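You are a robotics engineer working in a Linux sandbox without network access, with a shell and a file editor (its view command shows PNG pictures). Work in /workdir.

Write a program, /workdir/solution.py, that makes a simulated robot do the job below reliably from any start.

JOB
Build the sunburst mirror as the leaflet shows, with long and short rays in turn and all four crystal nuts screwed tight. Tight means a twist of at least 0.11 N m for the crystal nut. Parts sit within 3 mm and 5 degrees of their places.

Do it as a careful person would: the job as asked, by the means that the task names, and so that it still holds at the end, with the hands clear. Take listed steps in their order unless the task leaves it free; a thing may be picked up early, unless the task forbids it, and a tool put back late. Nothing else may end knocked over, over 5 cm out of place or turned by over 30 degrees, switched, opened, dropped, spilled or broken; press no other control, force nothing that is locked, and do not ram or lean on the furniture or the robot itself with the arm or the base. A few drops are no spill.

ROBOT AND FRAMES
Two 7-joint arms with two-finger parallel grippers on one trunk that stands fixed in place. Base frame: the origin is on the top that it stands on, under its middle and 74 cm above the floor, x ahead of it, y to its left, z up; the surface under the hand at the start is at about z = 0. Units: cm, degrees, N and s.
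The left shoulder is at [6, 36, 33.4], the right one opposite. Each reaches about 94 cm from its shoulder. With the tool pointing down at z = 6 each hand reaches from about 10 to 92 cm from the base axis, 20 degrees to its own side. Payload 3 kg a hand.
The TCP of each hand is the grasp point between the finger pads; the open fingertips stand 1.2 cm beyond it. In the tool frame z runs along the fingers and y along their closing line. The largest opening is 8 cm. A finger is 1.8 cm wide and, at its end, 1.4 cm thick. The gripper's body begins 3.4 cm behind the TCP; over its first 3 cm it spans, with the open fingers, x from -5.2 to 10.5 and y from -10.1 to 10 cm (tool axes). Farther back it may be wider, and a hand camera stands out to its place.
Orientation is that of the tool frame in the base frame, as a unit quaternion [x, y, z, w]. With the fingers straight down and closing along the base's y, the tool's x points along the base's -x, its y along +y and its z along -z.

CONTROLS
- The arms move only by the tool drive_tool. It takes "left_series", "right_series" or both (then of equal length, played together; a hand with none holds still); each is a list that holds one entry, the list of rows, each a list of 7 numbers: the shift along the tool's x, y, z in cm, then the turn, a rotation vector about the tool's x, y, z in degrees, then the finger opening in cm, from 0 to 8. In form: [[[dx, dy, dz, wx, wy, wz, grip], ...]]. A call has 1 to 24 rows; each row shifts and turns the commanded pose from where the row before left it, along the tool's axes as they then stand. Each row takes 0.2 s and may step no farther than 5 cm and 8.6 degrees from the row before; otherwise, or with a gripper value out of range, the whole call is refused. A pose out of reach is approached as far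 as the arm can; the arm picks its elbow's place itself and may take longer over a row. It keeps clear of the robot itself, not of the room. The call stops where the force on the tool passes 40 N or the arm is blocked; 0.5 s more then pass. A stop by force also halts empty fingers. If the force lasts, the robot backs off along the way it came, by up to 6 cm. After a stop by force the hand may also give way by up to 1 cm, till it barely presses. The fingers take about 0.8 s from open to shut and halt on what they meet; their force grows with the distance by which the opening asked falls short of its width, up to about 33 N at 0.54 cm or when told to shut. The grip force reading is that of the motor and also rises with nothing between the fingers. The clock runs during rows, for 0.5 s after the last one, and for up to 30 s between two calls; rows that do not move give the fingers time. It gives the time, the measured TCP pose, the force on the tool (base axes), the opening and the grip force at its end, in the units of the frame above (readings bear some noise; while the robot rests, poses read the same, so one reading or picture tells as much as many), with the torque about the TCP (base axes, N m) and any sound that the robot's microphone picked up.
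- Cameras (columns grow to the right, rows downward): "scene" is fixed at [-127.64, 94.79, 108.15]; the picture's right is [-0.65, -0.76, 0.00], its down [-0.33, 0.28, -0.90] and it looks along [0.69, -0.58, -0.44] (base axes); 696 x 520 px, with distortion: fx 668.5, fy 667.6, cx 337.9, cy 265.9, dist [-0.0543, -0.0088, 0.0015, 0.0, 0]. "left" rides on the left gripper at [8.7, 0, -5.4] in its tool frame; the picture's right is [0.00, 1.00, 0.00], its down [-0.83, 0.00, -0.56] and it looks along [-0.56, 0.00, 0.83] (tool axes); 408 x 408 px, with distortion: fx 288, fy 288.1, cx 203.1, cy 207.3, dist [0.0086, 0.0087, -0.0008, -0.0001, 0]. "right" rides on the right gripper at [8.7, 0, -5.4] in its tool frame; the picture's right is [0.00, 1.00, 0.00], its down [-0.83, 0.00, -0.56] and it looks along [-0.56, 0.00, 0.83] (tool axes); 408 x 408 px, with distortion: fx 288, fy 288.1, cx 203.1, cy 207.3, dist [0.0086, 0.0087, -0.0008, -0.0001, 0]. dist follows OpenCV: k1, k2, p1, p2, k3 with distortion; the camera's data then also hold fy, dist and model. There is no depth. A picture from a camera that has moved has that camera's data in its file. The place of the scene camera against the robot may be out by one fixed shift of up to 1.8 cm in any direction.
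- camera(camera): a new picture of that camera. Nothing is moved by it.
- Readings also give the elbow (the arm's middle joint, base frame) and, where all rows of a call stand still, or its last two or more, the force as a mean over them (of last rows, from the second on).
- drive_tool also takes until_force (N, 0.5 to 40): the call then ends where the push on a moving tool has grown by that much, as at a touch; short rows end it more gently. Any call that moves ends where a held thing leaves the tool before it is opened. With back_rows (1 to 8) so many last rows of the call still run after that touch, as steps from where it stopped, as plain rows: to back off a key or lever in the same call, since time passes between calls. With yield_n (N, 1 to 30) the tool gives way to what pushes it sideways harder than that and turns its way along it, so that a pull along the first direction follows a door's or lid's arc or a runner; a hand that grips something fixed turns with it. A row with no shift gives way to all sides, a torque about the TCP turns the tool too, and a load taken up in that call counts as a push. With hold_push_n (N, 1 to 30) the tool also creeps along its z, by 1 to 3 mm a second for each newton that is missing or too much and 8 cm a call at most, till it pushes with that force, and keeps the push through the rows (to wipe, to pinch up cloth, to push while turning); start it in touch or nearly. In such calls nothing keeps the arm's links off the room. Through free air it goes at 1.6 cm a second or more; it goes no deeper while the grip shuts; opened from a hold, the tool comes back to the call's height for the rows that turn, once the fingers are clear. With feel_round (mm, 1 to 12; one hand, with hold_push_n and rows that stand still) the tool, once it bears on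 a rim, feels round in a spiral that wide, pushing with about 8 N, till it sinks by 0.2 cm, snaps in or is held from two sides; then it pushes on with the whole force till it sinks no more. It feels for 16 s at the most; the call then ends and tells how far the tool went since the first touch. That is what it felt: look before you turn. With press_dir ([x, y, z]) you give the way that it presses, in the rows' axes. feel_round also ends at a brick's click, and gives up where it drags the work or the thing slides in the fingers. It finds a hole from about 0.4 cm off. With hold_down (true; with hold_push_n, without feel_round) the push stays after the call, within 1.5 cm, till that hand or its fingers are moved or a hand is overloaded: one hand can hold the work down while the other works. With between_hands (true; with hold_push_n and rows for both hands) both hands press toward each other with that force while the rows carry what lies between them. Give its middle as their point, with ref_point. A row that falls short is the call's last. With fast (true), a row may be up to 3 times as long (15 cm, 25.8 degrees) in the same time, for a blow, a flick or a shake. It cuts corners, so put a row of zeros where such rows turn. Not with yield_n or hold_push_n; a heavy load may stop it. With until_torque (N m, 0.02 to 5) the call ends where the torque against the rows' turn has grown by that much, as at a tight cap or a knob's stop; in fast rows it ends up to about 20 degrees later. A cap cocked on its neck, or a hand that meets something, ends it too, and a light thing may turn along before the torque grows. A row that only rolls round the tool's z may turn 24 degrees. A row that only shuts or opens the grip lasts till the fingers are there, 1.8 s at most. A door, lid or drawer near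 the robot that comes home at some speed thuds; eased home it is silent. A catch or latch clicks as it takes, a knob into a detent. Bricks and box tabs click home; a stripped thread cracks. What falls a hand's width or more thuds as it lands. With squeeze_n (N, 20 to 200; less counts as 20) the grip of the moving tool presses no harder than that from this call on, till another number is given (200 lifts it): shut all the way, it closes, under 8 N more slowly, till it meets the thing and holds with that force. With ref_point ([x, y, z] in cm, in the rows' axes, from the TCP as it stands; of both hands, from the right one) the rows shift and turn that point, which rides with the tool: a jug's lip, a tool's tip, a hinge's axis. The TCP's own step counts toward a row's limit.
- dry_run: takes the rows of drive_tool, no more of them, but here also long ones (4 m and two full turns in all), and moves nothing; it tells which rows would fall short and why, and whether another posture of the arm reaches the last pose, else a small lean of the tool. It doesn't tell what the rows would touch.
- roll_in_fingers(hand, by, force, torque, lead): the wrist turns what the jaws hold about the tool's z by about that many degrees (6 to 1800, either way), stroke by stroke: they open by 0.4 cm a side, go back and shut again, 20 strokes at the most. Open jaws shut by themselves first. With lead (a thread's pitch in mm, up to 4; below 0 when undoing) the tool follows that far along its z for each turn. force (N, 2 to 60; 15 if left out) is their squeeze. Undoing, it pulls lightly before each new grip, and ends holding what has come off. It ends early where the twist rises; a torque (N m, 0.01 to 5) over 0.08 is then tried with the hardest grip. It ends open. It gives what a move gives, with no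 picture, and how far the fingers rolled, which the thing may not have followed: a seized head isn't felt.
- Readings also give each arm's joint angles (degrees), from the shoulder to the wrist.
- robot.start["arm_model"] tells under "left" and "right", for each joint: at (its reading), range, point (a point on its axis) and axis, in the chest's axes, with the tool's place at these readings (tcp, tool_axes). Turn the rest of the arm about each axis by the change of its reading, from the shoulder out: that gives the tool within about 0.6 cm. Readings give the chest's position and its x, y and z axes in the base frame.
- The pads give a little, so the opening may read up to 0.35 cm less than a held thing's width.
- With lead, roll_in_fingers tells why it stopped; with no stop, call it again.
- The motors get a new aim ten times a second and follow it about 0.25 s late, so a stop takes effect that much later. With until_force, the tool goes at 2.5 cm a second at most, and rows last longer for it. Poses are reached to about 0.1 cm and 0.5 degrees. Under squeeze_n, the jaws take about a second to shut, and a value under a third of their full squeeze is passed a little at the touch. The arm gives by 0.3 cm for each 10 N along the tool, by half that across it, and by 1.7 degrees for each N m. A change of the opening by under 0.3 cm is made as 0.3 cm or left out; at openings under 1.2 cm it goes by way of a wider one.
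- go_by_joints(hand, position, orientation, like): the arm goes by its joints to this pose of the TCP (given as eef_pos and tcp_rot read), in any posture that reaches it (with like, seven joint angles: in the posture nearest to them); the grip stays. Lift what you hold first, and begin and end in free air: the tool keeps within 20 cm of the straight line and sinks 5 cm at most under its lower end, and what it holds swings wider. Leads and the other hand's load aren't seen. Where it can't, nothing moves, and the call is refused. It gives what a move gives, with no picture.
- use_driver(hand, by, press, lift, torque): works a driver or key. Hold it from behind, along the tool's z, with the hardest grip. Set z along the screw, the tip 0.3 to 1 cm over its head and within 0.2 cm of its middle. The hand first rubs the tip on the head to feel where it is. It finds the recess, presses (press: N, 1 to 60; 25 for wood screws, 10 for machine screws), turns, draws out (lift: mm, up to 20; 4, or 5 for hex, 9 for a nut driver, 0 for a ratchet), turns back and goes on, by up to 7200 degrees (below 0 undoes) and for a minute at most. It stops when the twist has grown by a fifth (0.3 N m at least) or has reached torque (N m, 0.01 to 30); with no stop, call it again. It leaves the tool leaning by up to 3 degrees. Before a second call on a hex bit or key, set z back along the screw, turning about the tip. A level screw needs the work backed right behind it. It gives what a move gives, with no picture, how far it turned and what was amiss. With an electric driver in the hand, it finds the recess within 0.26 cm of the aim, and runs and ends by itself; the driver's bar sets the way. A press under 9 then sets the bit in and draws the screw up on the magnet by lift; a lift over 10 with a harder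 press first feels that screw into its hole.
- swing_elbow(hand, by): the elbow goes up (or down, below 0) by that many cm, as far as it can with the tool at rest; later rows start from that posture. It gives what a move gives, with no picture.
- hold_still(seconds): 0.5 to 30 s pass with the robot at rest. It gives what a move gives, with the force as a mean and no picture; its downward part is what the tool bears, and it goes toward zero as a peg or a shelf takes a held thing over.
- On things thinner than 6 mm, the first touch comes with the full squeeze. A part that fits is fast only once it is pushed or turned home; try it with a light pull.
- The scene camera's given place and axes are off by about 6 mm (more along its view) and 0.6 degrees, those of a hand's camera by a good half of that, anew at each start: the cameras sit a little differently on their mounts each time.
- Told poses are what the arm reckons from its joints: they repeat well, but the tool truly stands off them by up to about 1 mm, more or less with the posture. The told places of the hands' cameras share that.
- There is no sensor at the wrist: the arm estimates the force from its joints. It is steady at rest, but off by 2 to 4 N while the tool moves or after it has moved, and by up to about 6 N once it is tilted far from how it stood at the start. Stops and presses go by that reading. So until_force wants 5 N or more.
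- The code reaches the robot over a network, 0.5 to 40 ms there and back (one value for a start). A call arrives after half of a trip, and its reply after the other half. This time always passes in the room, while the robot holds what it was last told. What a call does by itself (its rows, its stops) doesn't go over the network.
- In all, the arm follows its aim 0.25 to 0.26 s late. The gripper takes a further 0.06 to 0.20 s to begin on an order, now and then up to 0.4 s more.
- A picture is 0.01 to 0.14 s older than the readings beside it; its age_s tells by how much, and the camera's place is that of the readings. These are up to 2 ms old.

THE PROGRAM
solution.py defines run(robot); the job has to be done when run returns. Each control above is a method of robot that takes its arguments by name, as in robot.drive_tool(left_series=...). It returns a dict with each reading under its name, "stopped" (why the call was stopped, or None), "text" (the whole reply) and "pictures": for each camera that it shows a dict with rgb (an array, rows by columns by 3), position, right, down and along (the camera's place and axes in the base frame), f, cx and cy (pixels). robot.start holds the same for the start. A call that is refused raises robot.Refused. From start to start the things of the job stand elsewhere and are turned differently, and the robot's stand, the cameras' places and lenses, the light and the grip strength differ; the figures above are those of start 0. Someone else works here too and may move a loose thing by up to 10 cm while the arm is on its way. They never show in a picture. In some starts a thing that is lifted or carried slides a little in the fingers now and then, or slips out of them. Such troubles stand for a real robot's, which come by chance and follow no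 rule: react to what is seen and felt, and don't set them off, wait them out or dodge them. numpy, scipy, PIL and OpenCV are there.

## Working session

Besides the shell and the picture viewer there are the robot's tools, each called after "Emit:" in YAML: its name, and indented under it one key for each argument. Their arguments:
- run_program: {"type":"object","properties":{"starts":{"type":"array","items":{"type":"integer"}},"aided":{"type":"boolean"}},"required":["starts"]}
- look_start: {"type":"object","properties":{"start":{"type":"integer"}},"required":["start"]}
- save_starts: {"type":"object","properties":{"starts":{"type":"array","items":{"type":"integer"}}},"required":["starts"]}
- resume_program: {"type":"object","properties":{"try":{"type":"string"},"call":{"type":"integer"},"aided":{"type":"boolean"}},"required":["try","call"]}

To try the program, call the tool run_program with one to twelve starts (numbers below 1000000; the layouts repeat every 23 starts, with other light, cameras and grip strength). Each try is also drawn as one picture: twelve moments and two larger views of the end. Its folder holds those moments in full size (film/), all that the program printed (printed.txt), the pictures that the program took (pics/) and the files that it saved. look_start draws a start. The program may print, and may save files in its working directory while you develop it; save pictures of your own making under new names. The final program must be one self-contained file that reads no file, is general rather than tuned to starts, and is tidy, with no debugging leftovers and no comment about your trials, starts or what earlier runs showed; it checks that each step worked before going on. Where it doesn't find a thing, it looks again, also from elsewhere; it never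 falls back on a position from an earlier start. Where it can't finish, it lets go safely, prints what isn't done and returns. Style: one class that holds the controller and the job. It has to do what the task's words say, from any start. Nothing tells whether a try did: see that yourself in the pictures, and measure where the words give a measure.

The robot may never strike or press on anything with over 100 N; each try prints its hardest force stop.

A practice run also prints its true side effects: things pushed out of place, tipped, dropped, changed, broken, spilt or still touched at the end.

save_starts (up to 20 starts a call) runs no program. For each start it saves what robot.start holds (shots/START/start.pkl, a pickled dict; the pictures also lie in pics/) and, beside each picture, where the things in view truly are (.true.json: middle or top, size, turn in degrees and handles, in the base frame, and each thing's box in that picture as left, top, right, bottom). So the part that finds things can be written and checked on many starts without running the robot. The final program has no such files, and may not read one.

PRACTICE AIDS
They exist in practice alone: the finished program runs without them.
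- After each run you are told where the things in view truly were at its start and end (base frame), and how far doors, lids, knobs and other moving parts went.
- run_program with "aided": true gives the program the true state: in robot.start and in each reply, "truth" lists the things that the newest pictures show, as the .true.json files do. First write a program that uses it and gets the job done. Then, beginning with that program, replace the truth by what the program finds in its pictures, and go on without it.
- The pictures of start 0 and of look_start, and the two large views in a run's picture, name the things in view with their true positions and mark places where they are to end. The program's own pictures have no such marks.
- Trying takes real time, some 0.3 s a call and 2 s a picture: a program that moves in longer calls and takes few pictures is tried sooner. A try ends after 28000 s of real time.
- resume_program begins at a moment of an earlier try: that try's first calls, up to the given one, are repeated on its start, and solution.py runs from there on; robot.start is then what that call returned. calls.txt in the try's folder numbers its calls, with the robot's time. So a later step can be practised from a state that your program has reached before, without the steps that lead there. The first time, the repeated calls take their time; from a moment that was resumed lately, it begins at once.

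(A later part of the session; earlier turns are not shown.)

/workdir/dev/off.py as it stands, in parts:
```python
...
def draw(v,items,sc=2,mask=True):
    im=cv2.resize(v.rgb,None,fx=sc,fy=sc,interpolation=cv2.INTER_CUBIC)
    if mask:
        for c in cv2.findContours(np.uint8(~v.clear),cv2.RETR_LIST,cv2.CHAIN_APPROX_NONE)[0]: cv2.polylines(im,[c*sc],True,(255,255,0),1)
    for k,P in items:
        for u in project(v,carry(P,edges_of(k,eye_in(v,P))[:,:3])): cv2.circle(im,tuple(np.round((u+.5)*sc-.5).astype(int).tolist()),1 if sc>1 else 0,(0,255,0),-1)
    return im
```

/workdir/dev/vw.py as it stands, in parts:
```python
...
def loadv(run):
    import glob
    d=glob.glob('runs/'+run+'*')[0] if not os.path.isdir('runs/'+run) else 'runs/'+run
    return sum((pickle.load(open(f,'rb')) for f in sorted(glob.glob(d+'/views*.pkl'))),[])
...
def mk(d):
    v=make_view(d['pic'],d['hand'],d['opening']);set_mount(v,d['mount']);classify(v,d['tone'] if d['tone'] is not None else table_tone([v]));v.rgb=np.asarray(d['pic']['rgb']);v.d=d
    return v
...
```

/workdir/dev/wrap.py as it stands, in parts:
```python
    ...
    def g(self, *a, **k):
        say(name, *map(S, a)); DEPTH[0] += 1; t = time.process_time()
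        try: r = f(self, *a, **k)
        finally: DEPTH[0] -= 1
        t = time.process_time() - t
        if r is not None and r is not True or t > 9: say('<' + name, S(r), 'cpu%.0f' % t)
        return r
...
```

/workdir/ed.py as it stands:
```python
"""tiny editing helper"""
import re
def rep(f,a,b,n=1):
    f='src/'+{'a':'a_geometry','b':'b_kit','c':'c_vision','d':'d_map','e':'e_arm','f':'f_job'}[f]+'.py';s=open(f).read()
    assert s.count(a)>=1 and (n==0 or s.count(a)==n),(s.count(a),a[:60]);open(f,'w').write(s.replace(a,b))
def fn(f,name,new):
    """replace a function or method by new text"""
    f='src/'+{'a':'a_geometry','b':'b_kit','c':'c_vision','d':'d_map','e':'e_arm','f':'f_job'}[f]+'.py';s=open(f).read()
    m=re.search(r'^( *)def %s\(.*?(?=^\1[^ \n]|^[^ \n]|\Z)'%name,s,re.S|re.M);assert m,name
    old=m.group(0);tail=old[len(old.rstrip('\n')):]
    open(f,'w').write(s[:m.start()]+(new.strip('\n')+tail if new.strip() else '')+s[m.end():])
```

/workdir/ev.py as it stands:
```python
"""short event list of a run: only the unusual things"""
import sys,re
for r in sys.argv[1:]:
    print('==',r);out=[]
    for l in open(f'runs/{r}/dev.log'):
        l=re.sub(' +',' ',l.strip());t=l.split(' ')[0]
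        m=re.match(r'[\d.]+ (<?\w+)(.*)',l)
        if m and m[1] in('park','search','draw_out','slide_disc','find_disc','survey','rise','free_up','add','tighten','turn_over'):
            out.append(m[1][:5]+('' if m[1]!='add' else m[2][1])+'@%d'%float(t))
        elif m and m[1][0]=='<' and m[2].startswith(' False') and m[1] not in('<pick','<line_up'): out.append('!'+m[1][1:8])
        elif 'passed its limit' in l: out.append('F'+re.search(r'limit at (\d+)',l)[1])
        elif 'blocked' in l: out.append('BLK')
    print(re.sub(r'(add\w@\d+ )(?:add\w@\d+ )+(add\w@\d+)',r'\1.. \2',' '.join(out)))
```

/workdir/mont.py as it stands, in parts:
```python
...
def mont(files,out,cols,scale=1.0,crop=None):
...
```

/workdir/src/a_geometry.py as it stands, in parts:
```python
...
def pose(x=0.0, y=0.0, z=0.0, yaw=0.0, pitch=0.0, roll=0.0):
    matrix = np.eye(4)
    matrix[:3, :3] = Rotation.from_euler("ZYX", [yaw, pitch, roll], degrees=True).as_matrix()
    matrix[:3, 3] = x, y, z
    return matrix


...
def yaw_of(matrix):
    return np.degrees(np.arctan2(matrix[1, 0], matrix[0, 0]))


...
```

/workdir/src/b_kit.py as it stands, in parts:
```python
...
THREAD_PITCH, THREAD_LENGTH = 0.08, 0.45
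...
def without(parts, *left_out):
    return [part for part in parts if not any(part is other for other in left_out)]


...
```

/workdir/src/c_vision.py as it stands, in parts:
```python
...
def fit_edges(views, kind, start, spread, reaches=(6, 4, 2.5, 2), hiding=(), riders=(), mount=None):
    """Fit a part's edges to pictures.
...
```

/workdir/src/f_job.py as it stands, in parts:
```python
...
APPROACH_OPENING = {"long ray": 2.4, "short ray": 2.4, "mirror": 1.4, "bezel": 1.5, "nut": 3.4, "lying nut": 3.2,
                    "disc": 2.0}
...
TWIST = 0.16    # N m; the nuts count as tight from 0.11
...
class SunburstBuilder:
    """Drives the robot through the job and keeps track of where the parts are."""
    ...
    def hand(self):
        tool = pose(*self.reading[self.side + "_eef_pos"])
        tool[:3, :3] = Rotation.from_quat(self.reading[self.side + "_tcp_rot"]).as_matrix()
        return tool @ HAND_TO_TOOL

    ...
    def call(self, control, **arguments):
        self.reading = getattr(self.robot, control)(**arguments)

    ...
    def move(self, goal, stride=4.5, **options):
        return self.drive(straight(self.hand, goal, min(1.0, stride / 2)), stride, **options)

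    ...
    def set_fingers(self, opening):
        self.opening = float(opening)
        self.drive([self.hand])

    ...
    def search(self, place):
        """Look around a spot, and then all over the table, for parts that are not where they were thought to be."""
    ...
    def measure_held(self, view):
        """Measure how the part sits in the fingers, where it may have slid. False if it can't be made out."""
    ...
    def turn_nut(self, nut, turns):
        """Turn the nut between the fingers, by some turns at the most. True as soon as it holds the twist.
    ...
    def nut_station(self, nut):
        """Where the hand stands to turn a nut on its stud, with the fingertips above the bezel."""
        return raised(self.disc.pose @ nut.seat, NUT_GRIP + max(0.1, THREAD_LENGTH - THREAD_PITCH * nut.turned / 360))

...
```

View /workdir/v/a.png

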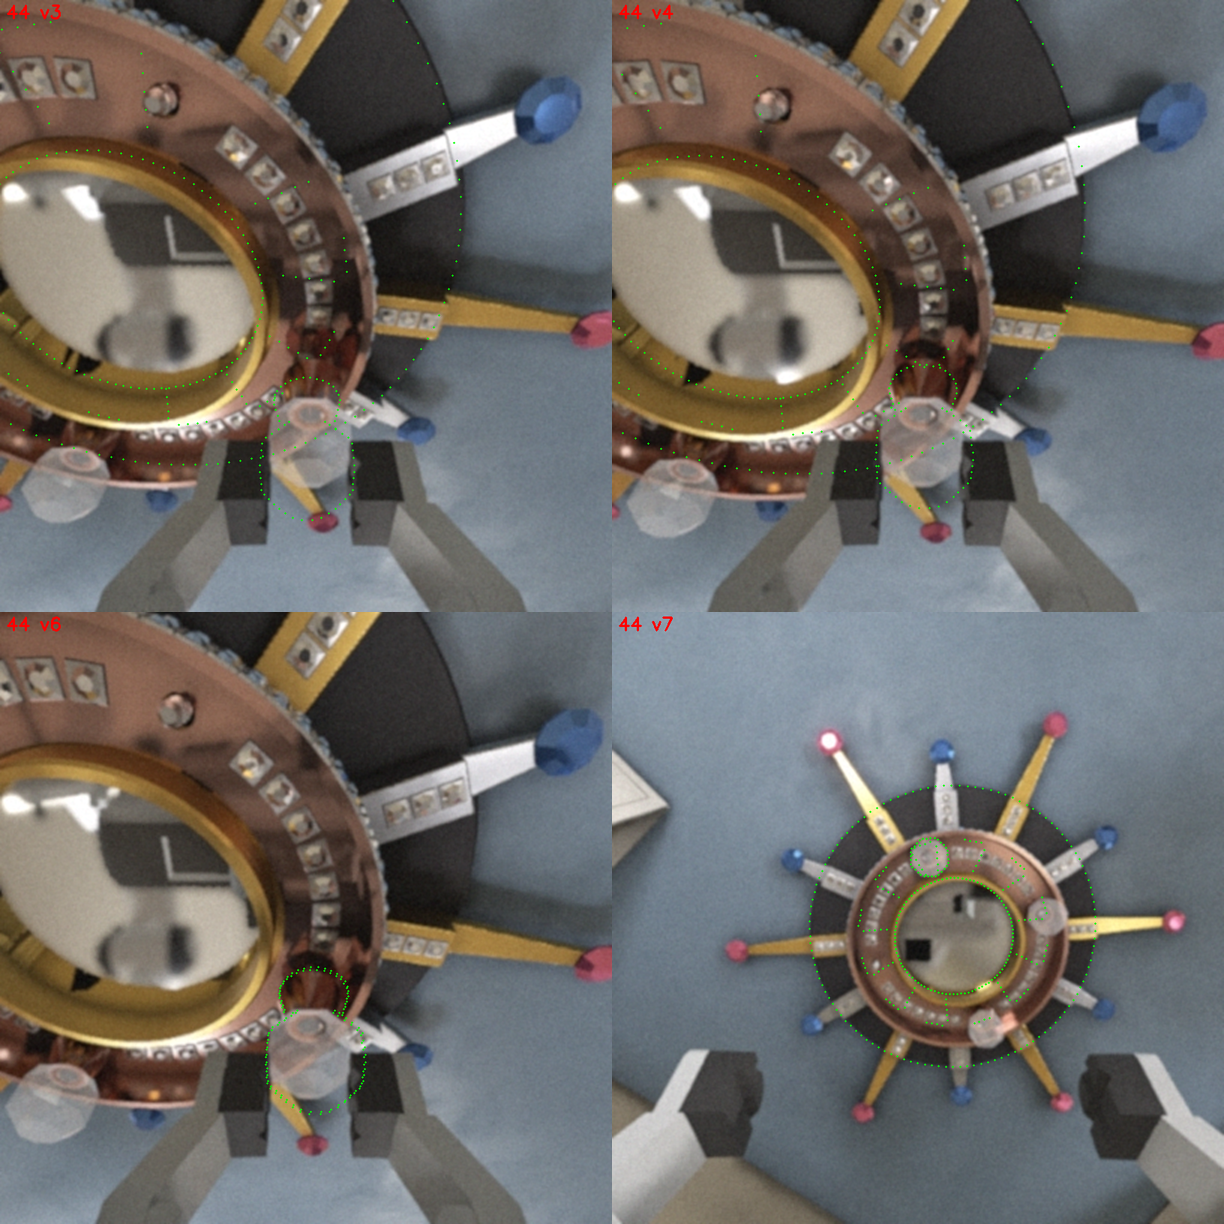

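```bash
cd /workdir && export OMP_NUM_THREADS=1 OPENBLAS_NUM_THREADS=1 && cat > /tmp/e.py <<'E'
import sys; sys.path.insert(0,'.')
from ed import *
fn('f','measure_held','''    def measure_held(self, view):
        """Measure how the part sits in the fingers, where it may have slid. False if it can't be made out.

        Each guess is a shift along the hand's x and z, and how free the fit is in x, in z and in tilt.
        """
        part = self.held
        if part.kind.endswith("nut"):
            guesses = [(0, 0, 0.3, 0.04, 0.5), (0, -0.35, 0.01, 0.3, 0.5), (0, -0.8, 0.01, 0.3, 0.5),
                       (0.3, 0, 0.3, 0.04, 0.5), (-0.3, 0, 0.3, 0.04, 0.5)]
        else:
            guesses = [(0, 0, 0.3, 0.06, 1), (0, 0, 0.3, 0.3, 1), (0, 0, 0.3, 0.1, 6), (0, -0.5, 0.3, 0.3, 3),
                       (0.4, 0, 0.3, 0.3, 3), (-0.4, 0, 0.3, 0.3, 3)]
        fit = first_good(fit_edges([view], part.kind, view.hand @ pose(x, 0, z) @ part.grip,
                                   (along, 0.3, down, tilt, tilt, 2), (10, 6, 4, 2.5, 2))
                         for x, z, along, down, tilt in guesses)
        if fit.quality < 0.6:
            return False
        part.grip = np.linalg.solve(view.hand, fit.pose)
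        return True
''')
fn('f','turn_nut','''    def turn_nut(self, nut, turns):
        """Turn the nut between the fingers, by some turns at the most. True as soon as it holds the twist.

        If the fingers shut on nothing, it no longer counts as fitted.
        """
        x, y, _ = self.hand[:3, 3]
        self.call("hold_still", seconds=0.5)
        if self.hand[2, 3] > self.nut_station(nut)[2, 3] + 0.13:    # it gave way after the touch, or the nut has slid
            self.set_fingers(APPROACH_OPENING["nut"])
            self.move(pose(x, y, self.nut_station(nut)[2, 3], yaw_of(self.hand)))
        for _ in range(turns):
            self.call("roll_in_fingers", hand=self.side, by=360.0, force=15.0, torque=TWIST, lead=10 * THREAD_PITCH)
            self.opening = APPROACH_OPENING["nut"]
            nut.turned += abs(self.reading["fingers rolled"])
            if self.width < 1:
                self.fitted = without(self.fitted, nut)
                return False
            if self.reading["stopped"]:
                return "twist" in self.reading["stopped"]
            self.move(pose(x, y, self.nut_station(nut)[2, 3], yaw_of(self.hand)))
        return False
''')
E
python /tmp/e.py; cat > dev/held.py <<'E'
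__name__='x'
exec(open('dev/vw.py').read())
for run in sys.argv[1:]:
    V=loadv(run);n=0
    for i,d in enumerate(V):
        h=d['held']
        old=[(q,T) for k,T,q,w in d['fits'] if h and k==h.kind and w=='<genexpr>']
        if not old or (h.kind!='nut' and max(q for q,T in old)>=.85): continue
        bq,bT=old[0]
        for q,T in old[1:]:
            if q>bq+.05: bq,bT=q,T
        j=SunburstBuilder.__new__(SunburstBuilder);j.held=h;g0=h.grip;v=mk(d);n+=1
        _f=first_good;Q=[]
        def first_good(f): r=_f(f);Q.append(r.quality);return r
        ok=j.measure_held(v);first_good=_f
        a=np.linalg.solve(v.hand,bT)[:3,3]-g0[:3,3];b=h.grip[:3,3]-g0[:3,3]
        if abs(a-b).max()>.06 or h.kind=='nut' and abs(b).max()>.15: print(run[:3],run[-3:],i,h.kind,'w%.2f old q%.2f'%(d['opening'],bq),a,'new q%.2f'%Q[0],b)
    print(run,n,flush=True)
E
(python dev/held.py 047_start244 $(ls runs | grep ^045_) > /tmp/h1.txt 2>&1 &); timeout 560 python dev/held.py $(ls runs | grep ^041_) 2>&1 | grep -v "^0.._"; sleep 10; grep -v "^0.._" /tmp/h1.txt; grep -c "^0.._" /tmp/h1.txt
```

```text
041 224 178 nut w2.07 old q0.82 [ 0.03 -0.05  0.01] new q0.84 [-0.09 -0.04  0.11]
041 228 152 nut w1.98 old q0.89 [0.06 0.04 0.02] new q0.92 [-0.06  0.03  0.09]
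041 230 154 lying nut w3.11 old q0.50 [ 0.11  0.03 -0.01] new q0.50 [0. 0. 0.]
041 230 156 nut w1.92 old q0.76 [ 0.2   0.04 -0.07] new q0.76 [ 0.2   0.04 -0.07]
041 231 127 nut w1.92 old q0.58 [-0.27  0.01  0.  ] new q0.58 [0. 0. 0.]
041 231 128 nut w1.92 old q0.42 [ 0.19  0.05 -0.  ] new q0.56 [0. 0. 0.]
041 231 151 nut w2.04 old q0.69 [ 0.22  0.02 -0.07] new q0.69 [ 0.22  0.02 -0.07]
041 234 143 nut w2.06 old q0.85 [ 0.09 -0.    0.01] new q0.92 [ 0.02 -0.01  0.06]
041 235 145 nut w1.95 old q0.75 [-0.27  0.   -0.01] new q0.86 [ 0.01 -0.01 -0.31]
041 235 148 nut w1.95 old q0.83 [ 0.04 -0.   -0.01] new q0.81 [ 0.14 -0.06 -0.16]
041 235 149 nut w1.95 old q0.67 [-0.03 -0.04 -0.  ] new q0.94 [ 0.13 -0.05 -0.22]
047 244 4 nut w1.91 old q0.65 [-0.47  0.14 -0.  ] new q0.65 [-0.47  0.14 -0.  ]
047 244 5 nut w1.91 old q0.61 [-0.18  0.06  0.  ] new q0.61 [-0.18  0.06  0.  ]
045 241 54 long ray w1.30 old q0.83 [ 0.05 -0.01 -0.34] new q0.88 [ 0.13 -0.01 -0.43]
045 241 86 short ray w1.33 old q0.76 [ 0.01 -0.03 -0.35] new q0.93 [ 0.13 -0.03 -0.47]
045 241 120 short ray w1.33 old q0.80 [-0.01 -0.02 -0.25] new q0.96 [ 0.1  -0.03 -0.35]
045 241 156 nut w2.08 old q0.87 [ 0.08 -0.01  0.  ] new q0.84 [-0.02 -0.01  0.06]
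045 242 127 short ray w1.35 old q0.73 [-0.1   0.04 -0.05] new q0.76 [ 0.26  0.   -0.37]
045 244 20 short ray w1.33 old q0.75 [-0.02 -0.01  0.  ] new q0.84 [ 0.09 -0.07 -0.16]
045 244 118 bezel w0.35 old q0.46 [-0.04 -0.06 -0.02] new q0.66 [-0.03  0.04 -0.63]
045 244 119 bezel w0.35 old q0.71 [-0.24  0.07 -0.23] new q0.92 [-0.15 -0.01 -0.51]
045 244 173 nut w2.07 old q0.84 [0.1  0.01 0.02] new q0.89 [-0.01  0.01  0.11]
13
```

```bash
cd /workdir && export OMP_NUM_THREADS=1 OPENBLAS_NUM_THREADS=1 && cat > /tmp/b.py <<'E'
__name__='x'
exec(open('dev/vw.py').read())
ims=[]
for run,i in (('047_start244',3),('041_start231',127),('041_start235',145),('041_start230',156),('041_start231',151),('045_start244',173)):
    d=loadv(run)[i];v=mk(d);g=d['held'].grip;out=[]
    for z in (0,-.25,-.5,-.75,-1,-1.25):
        f=fit_edges([v],'nut',v.hand@pose(0,0,z)@g,(0.01,.3,.3,.5,.5,2),(10,6,4,2.5,2));out.append(f)
    print(run,i,g[:3,3],' | '.join('%.2f z%.2f'%(f.quality,(np.linalg.solve(v.hand,f.pose)-g)[2,3]) for f in out))
    b=max(out,key=lambda f:f.quality)
    ims.append(draw(v,[('nut',b.pose)],3,True)[660:1110,400:850])
mont(ims,'v/a.png',3,1)
E
python /tmp/b.py; grep -n "def fit_edges" -A62 src/c_vision.py
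```

```text
047_start244 3 [-0.04  0.   -2.86] 0.60 z-0.08 | 0.38 z-0.41 | 0.63 z-0.57 | 0.51 z-0.70 | 0.60 z-0.84 | 0.50 z-0.94
041_start231 127 [-0.03  0.   -2.91] 0.48 z0.08 | 0.54 z-0.43 | 0.55 z-0.53 | 0.55 z-0.56 | 0.56 z-0.73 | 0.47 z-1.29
041_start235 145 [-0.02  0.   -2.94] 0.92 z-0.30 | 0.86 z-0.30 | 0.86 z-0.32 | 0.86 z-0.32 | 0.39 z-0.93 | 0.54 z-1.33
041_start230 156 [-0.61  0.   -2.19] 0.75 z0.08 | 0.83 z0.01 | 0.21 z-0.55 | 0.30 z-0.78 | 0.33 z-0.84 | 0.23 z-1.49
041_start231 151 [ 2.13  0.   -2.36] 0.69 z0.02 | 0.35 z-0.03 | 0.29 z-0.39 | 0.24 z-0.88 | 0.29 z-1.16 | 0.28 z-1.24
045_start244 173 [ 0.05  0.   -2.94] 0.89 z0.11 | 0.89 z0.11 | 0.51 z-0.59 | 0.56 z-0.65 | 0.41 z-1.03 | 0.45 z-1.46
253:def fit_edges(views, kind, start, spread, reaches=(6, 4, 2.5, 2), hiding=(), riders=(), mount=None):
254-    """Fit a part's edges to pictures.
255-
256-    spread says how far the pose may be off along and about the part's own axes. hiding lists bodies that
257-    may stand in front of it. riders are things that sit on the part, as (kind, seats, hiding). If the camera's
258-    mount error is given, that is fitted as well. The result holds the pose, the mount error, the count of
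259-    edge points in view and the share of them that were found.
260-    """
261-    spread = np.r_[spread, 0.4, 0.4, 0.8, 0.5, 0.5, 0.5] if mount is not None else np.array(spread, float)
262-    change = np.zeros(6) if mount is None else np.r_[np.zeros(6), offset(np.eye(4), mount)]
263-    layers = [(view, name, seats, covered(view, bodies, 2)) for view in views
264-              for name, seats, bodies in [(kind, [np.eye(4)], hiding), *riders] if seats]
265-
266-    def settle(values):
267-        if mount is not None:
268-            for view in views:
269-                view.camera = view.told @ nudge(values[6:])
270-        return start @ nudge(values)
271-
272-    def misses(values):
273-        place = settle(values)
274-        return np.concatenate([((project(view, carry(place, points)) - targets) * normals).sum(1)
275-                               for view, _, points, targets, normals in matches])
276-
277-    for reach in reaches:
278-        place, matches = settle(change), []
279-        for view, name, seats, hidden in layers:
280-            edges = np.vstack([moved(edges_of(name, eye_in(view, place @ seat)), seat) for seat in seats])
281-            matches.append((view, *match_edges(view, edges, place, reach, hidden)))
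282-        for _ in range(4):
283-            miss = misses(change)
284-            slopes = np.stack([(misses(change + step) - miss) * 1e3 for step in np.eye(len(change)) * 1e-3], 1)
285-            scale = max(0.5, reach / 4)
286-            weight = 1 / (1 + (miss / scale) ** 2) / (3 * scale) ** 2
287-            change -= np.linalg.solve(slopes.T @ (slopes * weight[:, None]) + np.diag(spread ** -2.0),
288-                                      slopes.T @ (miss * weight) + change * spread ** -2.0)
289-    count = sum(match[1] for match in matches)
290-    return SimpleNamespace(pose=settle(change), count=count, quality=(abs(misses(change)) < 1.2).sum() / max(count, 10),
291-                           mount=None if mount is None else nudge(change[6:]))
292-
293-
294-def first_good(fits):
295-    """The first of a series of fits that is beyond doubt; failing that, the best. Ties go to the earlier one."""
296-    best = next(fits)
297-    while best.quality < 0.85 and (fit := next(fits, None)):
298-        if fit.quality > best.quality + 0.05:
299-            best = fit
300-    return best
301-
302-
303-TURN_PERIOD = {"disc": 30, "bezel": 90, "nut": 45}
304-
305-
306-def orient_bezel(view, place):
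307-    """The turn of the bezel at which its holes show, with plain metal instead of crystals on both sides."""
308-    roughness = np.minimum(np.hypot(*np.gradient(view.image, axis=(0, 1))).sum(2), 25)
309-    roughness[~view.clear] = np.nan
310-    rim, plain = ring(BEZEL_HOLE, BEZEL_FLOOR, 12), box((-0.35, 0, 0.35), (-0.85, -0.65, 0.65, 0.85), [BEZEL_FLOOR])
311-    turns, scores = [place @ pose(yaw=angle) for angle in np.arange(0, 90, 1.5)], []
312-    for turned in turns:
313-        holes = np.array([carry(turned @ stud_at(angle), np.vstack([rim, plain])) for angle in STUD_ANGLES])
314-        values = sample(roughness, project(view, holes), np.nan)
315-        scores.append(np.sum(share(values[:, :len(rim)]) - 1.5 * share(values[:, len(rim):])))
```

View /workdir/v/a.png

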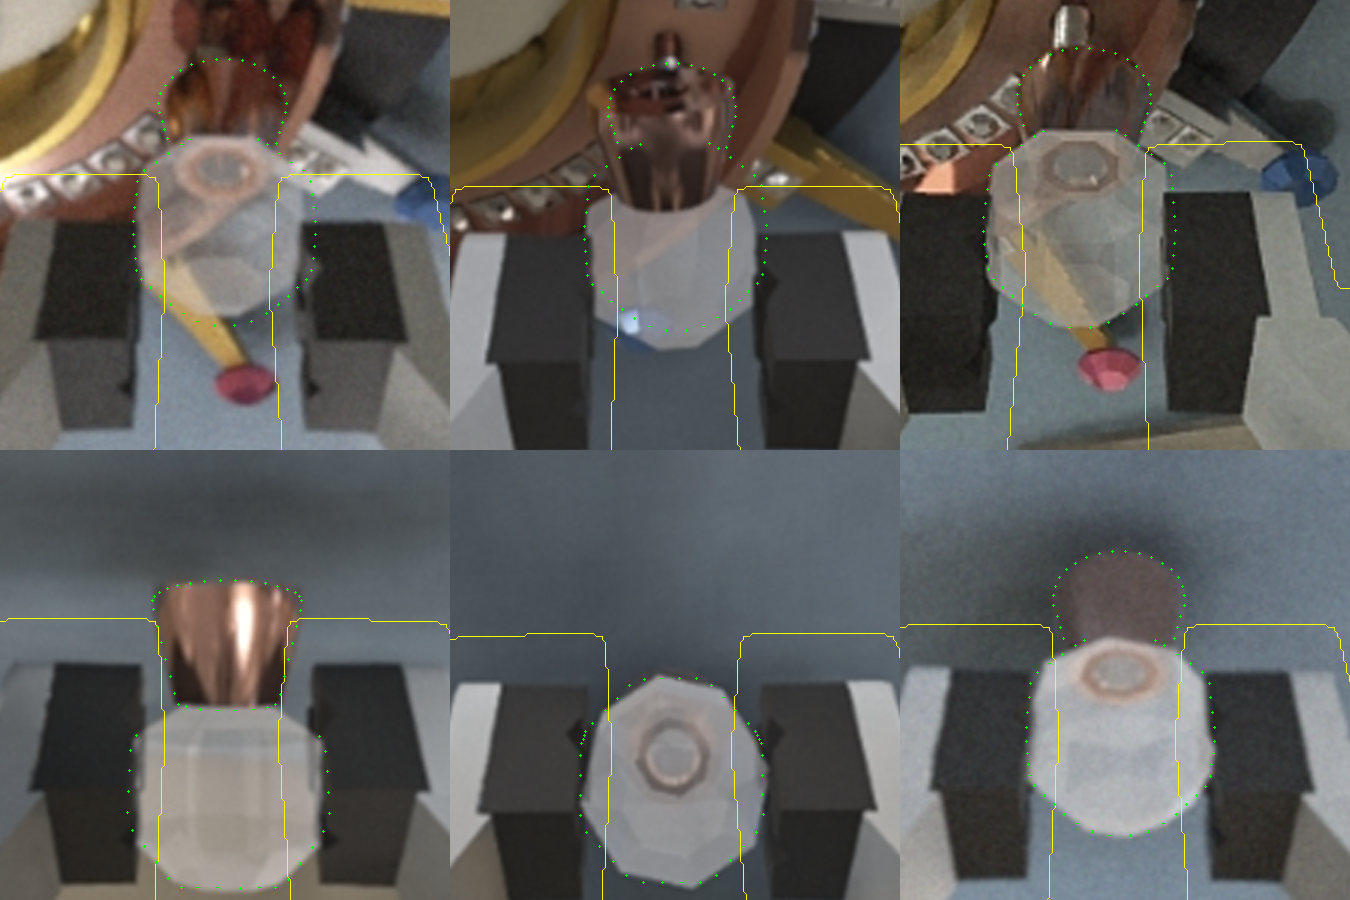

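```bash
cd /workdir && cat > /tmp/b.py <<'E'
import re,glob,collections
rows=[]
for f in sorted(glob.glob('runs/0[2-9]*/dev.log')):
    if not re.search(r'0(24|36|41|45|47|48)_',f): continue
    L=[re.sub(' +',' ',l.strip()) for l in open(f)]
    for i,l in enumerate(L):
        if l.endswith(' put_in'): w0=re.search(r' w([\d.]+)',L[i-2])
        if ' line_up ' in l and l.endswith(' 0.4') and 'fit nut' in L[i+3]:
            w=float(re.search(r' w([\d.]+)',L[i-1])[1]);k=i+3;qs=[]
            while ' fit nut' in L[k]: qs.append(float(re.search(r' q([\d.]+)',L[k])[1]));k+=1
            d=re.search(r'd \[(.*?)\]',L[i+3])[1].split()
            rows.append((round(w-float(w0[1]),2),max(qs),round((float(d[0])**2+float(d[1])**2)**.5,2),w,f[5:17],l.split()[0]))
print(len(rows),sorted(collections.Counter(r[0] for r in rows).items()))
print(sorted(r[1] for r in rows)[:25])
for r in sorted(rows):
    if r[0]<-.025 or r[1]<.76 or r[2]>.13: print(*r)
E
python /tmp/b.py
```

```text
185 [(-0.12, 1), (-0.08, 1), (-0.07, 1), (-0.05, 2), (-0.04, 1), (-0.03, 1), (-0.02, 1), (-0.01, 6), (0.0, 169), (0.01, 1), (0.02, 1)]
[0.58, 0.69, 0.71, 0.72, 0.72, 0.72, 0.74, 0.74, 0.76, 0.76, 0.76, 0.76, 0.78, 0.78, 0.78, 0.78, 0.79, 0.79, 0.79, 0.79, 0.79, 0.79, 0.79, 0.79, 0.79]
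-0.12 0.58 0.16 1.92 041_start231 920.3
-0.08 0.71 0.06 1.91 047_start244 1439.0
-0.07 0.87 0.02 1.99 036_start218 1507.2
-0.05 0.82 0.01 2.0 024_start211 1300.2
-0.05 0.89 0.16 1.95 036_start214 1095.0
-0.04 0.92 0.07 1.96 036_start217 1030.9
-0.03 0.97 0.03 1.95 045_start236 1220.5
-0.01 0.72 0.13 1.93 024_start208 1423.4
-0.01 0.72 0.14 1.95 036_start220 749.2
0.0 0.69 0.12 2.08 045_start243 783.1
0.0 0.72 0.06 2.06 036_start218 1691.8
0.0 0.74 0.09 2.07 036_start223 1071.5
0.0 0.74 0.14 2.07 045_start246 1212.1
0.0 0.76 0.14 2.04 024_start208 1040.8
0.0 0.78 0.27 1.95 041_start235 1153.8
0.0 0.79 0.16 2.07 036_start212 934.0
```

```bash
cd /workdir && export OMP_NUM_THREADS=1 OPENBLAS_NUM_THREADS=1 && cat > /tmp/e.py <<'E'
import sys; sys.path.insert(0,'.')
from ed import *
fn('f','measure_held','''    def measure_held(self, view):
        """Measure how the part sits in the fingers, where it may have slid. False if it can't be made out.

        Each guess is a shift along the hand's x and z, and how free the fit is in x, in z and in tilt.
        """
        part = self.held
        if part.kind.endswith("nut"):
            guesses = [(0, 0, 0.3, 0.04, 0.5), (0, -0.3, 0.01, 0.04, 0.5), (0.3, 0, 0.3, 0.04, 0.5), (-0.3, 0, 0.3, 0.04, 0.5)]
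        else:
            guesses = [(0, 0, 0.3, 0.06, 1), (0, 0, 0.3, 0.3, 1), (0, 0, 0.3, 0.1, 6), (0, -0.5, 0.3, 0.3, 3),
                       (0.4, 0, 0.3, 0.3, 3), (-0.4, 0, 0.3, 0.3, 3)]
        fit = first_good(fit_edges([view], part.kind, view.hand @ pose(x, 0, z) @ part.grip,
                                   (along, 0.3, down, tilt, tilt, 2), (10, 6, 4, 2.5, 2))
                         for x, z, along, down, tilt in guesses)
        may_have_tipped = part.kind == "nut" and view.opening < part.width - 0.055
        if fit.quality < (0.85 if may_have_tipped else 0.6):
            return False
        part.grip = np.linalg.solve(view.hand, fit.pose)
        return True
''')
E
python /tmp/e.py; (python dev/held.py 047_start244 $(ls runs | grep ^045_) > /tmp/h1.txt 2>&1 &); timeout 560 python dev/held.py $(ls runs | grep ^041_) 2>&1 | grep " nut"; sleep 10; grep " nut" /tmp/h1.txt; grep -c "^0.._" /tmp/h1.txt; python ev.py $(ls runs | grep ^045_) | sed -E 's/(add[a-z]|rise|park|tight|surve)@[0-9]+ ?//g; s/!tighten ?|!turn_nu ?|\.\. //g' | cut -c1-420
```

```text
041 230 154 lying nut w3.11 old q0.50 [ 0.11  0.03 -0.01] new q0.50 [0. 0. 0.]
041 230 156 nut w1.92 old q0.76 [ 0.2   0.04 -0.07] new q0.76 [ 0.2   0.04 -0.07]
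041 231 127 nut w1.92 old q0.58 [-0.27  0.01  0.  ] new q0.58 [0. 0. 0.]
041 231 128 nut w1.92 old q0.42 [ 0.19  0.05 -0.  ] new q0.42 [0. 0. 0.]
041 231 151 nut w2.04 old q0.69 [ 0.22  0.02 -0.07] new q0.69 [ 0.22  0.02 -0.07]
041 235 145 nut w1.95 old q0.75 [-0.27  0.   -0.01] new q0.89 [ 0.01 -0.   -0.3 ]
041 235 149 nut w1.95 old q0.67 [-0.03 -0.04 -0.  ] new q0.86 [ 0.19 -0.08 -0.28]
047 244 3 nut w1.91 old q0.71 [-0.01 -0.06 -0.  ] new q0.71 [0. 0. 0.]
047 244 4 nut w1.91 old q0.65 [-0.47  0.14 -0.  ] new q0.65 [0. 0. 0.]
047 244 5 nut w1.91 old q0.61 [-0.18  0.06  0.  ] new q0.61 [0. 0. 0.]
13
== 045_start236
slide@212 find_@242 free_@457 draw_@457 searc@472 free_@695 draw_@695 searc@711 
== 045_start237
slide@204 find_@230 
== 045_start238
slide@193 find_@218 free_@434 free_@434 !clear_a draw_@434 searc@449 free_@652 draw_@652 searc@672 
== 045_start239
slide@209 find_@239 free_@646 draw_@646 searc@660 
== 045_start240
slide@186 find_@215 free_@597 draw_@597 searc@617 free_@668 draw_@668 searc@683 
== 045_start241
searc@136 slide@230 find_@263 free_@502 draw_@502 searc@521 free_@780 draw_@780 searc@796 
== 045_start242
!close_o searc@99 slide@215 find_@245 searc@316 find_@326 free_@526 draw_@526 searc@545 searc@651 !sink !sink find_@904 searc@1290 !recogni 
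== 045_start243
slide@169 find_@195 !close_o searc@246 !sink free_@575 draw_@575 searc@592 free_@644 draw_@644 searc@658 find_@1752 
== 045_start244
slide@137 find_@169 !close_o searc@381 free_@578 draw_@578 searc@591 searc@625 !measure find_@723 
== 045_start245
slide@182 find_@215 free_@434 draw_@434 searc@453 free_@683 draw_@683 searc@699 !sink !sink find_@814 
== 045_start246
free_@192 free_@192 !clear_a draw_@192 searc@207 slide@269 find_@292 !sink !roll_ov free_@500 draw_@500 searc@522 searc@839 
== 045_start247
searc@185 !roll_ov slide@326 find_@354 !roll_ov searc@412 searc@439 free_@637 draw_@637 searc@666 !sink !sink find_@902 free_@936 draw_@936 searc@956 
```

```bash
cd /workdir && for s in 242 245 247 243 246; do echo == $s; sed -E 's/ +/ /g' runs/045_start$s/dev.log | grep -vE "fit disc" | grep -B9 "<sink False" | grep -vE "measure_held|line_up|<sink" | sed -E 's/ T -?[0-9.]+ q \[[^]]*\]//; s/stopped in row [0-9]+ \((left|right) hand\)//' | cut -c1-135 | tail -14; done
```

```text
== 242
 884.9 .587 drive 2 (46.70,-9.44,5.84 y29.7 t0.3) w0.39 F [2.0, 0.5, -2.7] 
 884.9 look v143
 884.9 fit bezel q0.91 n101 d [-0.05 0.02 0.01 -0.01 -0.08 -0. ] (43.29,-3.38,3.94 y58.9 t0.0) 
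 884.9 sink (0.00,0.00,2.23 y0.0 t0.0)
 888.5 .589 drive 13 (46.69,-9.42,4.18 y30.1 t0.5) w0.39 F [0.9, 2.2, -1.6] 
 888.5 look v144
 888.5 fit bezel q0.50 n101 d [ 0.05 0.06 -0.01 0.01 0.1 0.87] (43.25,-3.32,2.24 y60.0 t0.1) 
 889.7 .591 drive 3 (46.80,-9.43,5.84 y29.7 t0.3) w0.39 F [1.4, 1.2, -3.1] 
 889.7 look v145
 889.7 fit bezel q0.90 n101 d [ 0. 0.02 0. -0.05 0.16 0.07] (43.37,-3.35,3.94 y58.9 t0.2) 
 889.7 sink (0.00,0.00,2.23 y0.0 t0.0)
 893.3 .593 drive 13 (46.66,-9.42,4.06 y30.3 t0.7) w0.42 F [2.3, 0.6, 0.2] 
 893.3 look v146
 893.3 fit bezel q0.55 n100 d [-0.05 0.05 0. 0.03 -0.07 1.6 ] (43.20,-3.40,2.24 y60.8 t0.1) 
== 245
 794.9 .502 drive 2 (28.19,5.97,6.04 y49.5 t0.3) w0.38 F [-0.9, -2.0, -0.2] 
 794.9 look v123
 794.9 fit bezel q0.93 n96 d [-0.05 -0.01 0.01 0.07 0.05 0.08] (22.93,10.56,4.04 y78.9 t0.3) 
 794.9 sink (0.00,0.00,2.23 y0.0 t0.0)
 798.5 .504 drive 13 (28.06,6.15,4.20 y49.5 t0.4) w0.40 F [-1.4, -1.2, 4.0] 
 798.5 look v124
 798.5 fit bezel q0.52 n95 d [-0.04 0.1 -0.01 0.03 0.05 0.46] (22.79,10.65,2.27 y79.0 t0.1) 
 799.8 .506 drive 3 (28.17,5.98,6.01 y49.0 t0.4) w0.40 F [0.0, -1.8, -0.2] 
 799.8 look v125
 799.8 fit bezel q0.94 n96 d [ 0.06 0.02 0.02 0.19 -0.08 -0.08] (22.92,10.67,4.04 y78.3 t0.5) 
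 799.8 sink (0.00,0.00,2.23 y0.0 t0.0)
 803.4 .508 drive 13 (28.09,6.08,4.26 y49.5 t0.5) w0.40 F [0.0, 1.0, 0.4] 
 803.4 look v126
 803.4 fit bezel q0.51 n99 d [ 0.03 0.02 -0. -0.03 0.03 1.31] (22.83,10.68,2.28 y80.0 t0.1) 
== 247
 880.1 .554 drive 12 (26.48,-13.27,3.67 y176.4 t8.2) w1.30 F [-1.3, 0.2, 0.2] : the force on the tool changed by as much as was asked; 
 887.7 .555 drive 5 (26.30,-13.11,2.85 y176.8 t8.1) w1.30 F [0.7, 0.0, 1.1] : it sank and bears again, or is held from two sides; the c
 887.7 look v131
 887.7 fit short ray q0.54 n39 d [-0.07 -0. 0. -0. -0.02 -0.23] (29.50,-13.17,0.61 y176.9 t0.0) 
--
 888.7 fit short ray q0.62 n47 d [ 0.16 0.02 0.02 -0.15 0.23 -0.29] (29.15,-13.18,2.21 y177.1 t0.4) 
 888.7 fit short ray q0.83 n47 d [-0.03 0.05 0.2 -0.1 0.83 -0.32] (29.35,-13.21,2.39 y177.1 t0.9) 
 888.7 fit short ray q0.79 n47 d [ 0.12 -0.03 0.06 -2.58 0.53 -0.15] (29.20,-13.13,2.25 y177.3 t2.7) 
 888.7 fit short ray q0.74 n47 d [-0.29 0.01 0.09 -1.11 0.49 -0.2 ] (29.21,-13.16,2.27 y177.2 t1.3) 
 888.7 fit short ray q0.55 n51 d [-0.01 0.05 -0.02 -0.28 0.13 -1.11] (29.72,-13.23,2.19 y176.3 t0.4) 
 888.7 sink (0.00,5.30,0.59 y90.0 t0.0)
 891.9 .559 drive 14 (26.42,-13.10,2.87 y176.3 t8.3) w1.30 F [-0.2, 0.9, 3.0] : the force on the tool changed by as much as was asked; 
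 891.9 look v133
 891.9 fit short ray q0.38 n37 d [-0.03 -0.01 0. -0. -0.02 -1.1 ] (29.43,-13.11,0.59 y175.9 t0.0) 
== 243
 386.6 .268 drive 3 (31.71,0.95,3.57 y148.4 t2.1) w1.32 F [-0.6, -0.9, -0.3] 
 386.6 look v66
 386.6 fit long ray q0.93 n40 d [-0.02 0.01 0.02 -0.03 0.08 -0.08] (34.30,-0.65,2.19 y148.0 t0.2) 
 386.6 sink (5.30,0.00,0.59 y0.0 t0.0)
 389.6 .270 drive 12 (31.73,0.86,2.21 y148.4 t2.1) w1.32 F [-0.9, -0.2, 2.9] : the force on the tool changed by as much as was asked; t
 389.6 look v67
 389.6 fit long ray q0.40 n30 d [-0.01 0.01 0. 0. 0. -0.67] (34.36,-0.72,0.65 y147.3 t0.0) 
== 246
 341.0 fit long ray q1.00 n38 d [ 0.06 0.01 -0. 0.01 -0.29 -0.07] (25.03,-7.87,2.32 y-108.4 t0.5) 
 342.2 .233 drive 3 (24.97,-8.45,3.59 y-108.7 t0.4) w1.29 F [0.9, -1.8, 0.8] 
 342.2 look v53
 342.2 fit long ray q0.89 n38 d [ 0.01 0.01 0. 0.01 -0.03 -0.05] (25.94,-5.60,2.15 y-108.8 t0.1) 
 342.2 sink (-5.30,0.00,0.59 y180.0 t0.0)
 344.9 .235 drive 12 (24.99,-8.41,2.47 y-108.2 t0.4) w1.26 F [0.9, -1.3, 2.2] : the force on the tool changed by as much as was asked; 
 349.3 .236 drive 5 (25.00,-8.43,2.47 y-107.7 t0.5) w1.26 F [0.6, -0.6, 1.0] : it sank and bears again, or is held from two sides; the 
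```

```bash
cd /workdir && wc -l src/*.py && grep -n "is_seated" src/*.py
```

```text
    95 src/a_geometry.py
   176 src/b_kit.py
   512 src/c_vision.py
   112 src/d_map.py
   141 src/e_arm.py
  1244 src/f_job.py
  2280 total
src/f_job.py:1085:        return is_down() and not self.slipped and (part.kind == "nut" or self.is_seated(self.look(), part.kind, seat))
src/f_job.py:1174:    def is_seated(self, view, kind, seat):
src/f_job.py:1183:        if not (self.track_disc(view) and self.is_seated(view, part.kind, part.seat)):
src/f_job.py:1191:                parts = [part for part in parts if not self.is_seated(view, part.kind, part.seat)]
```

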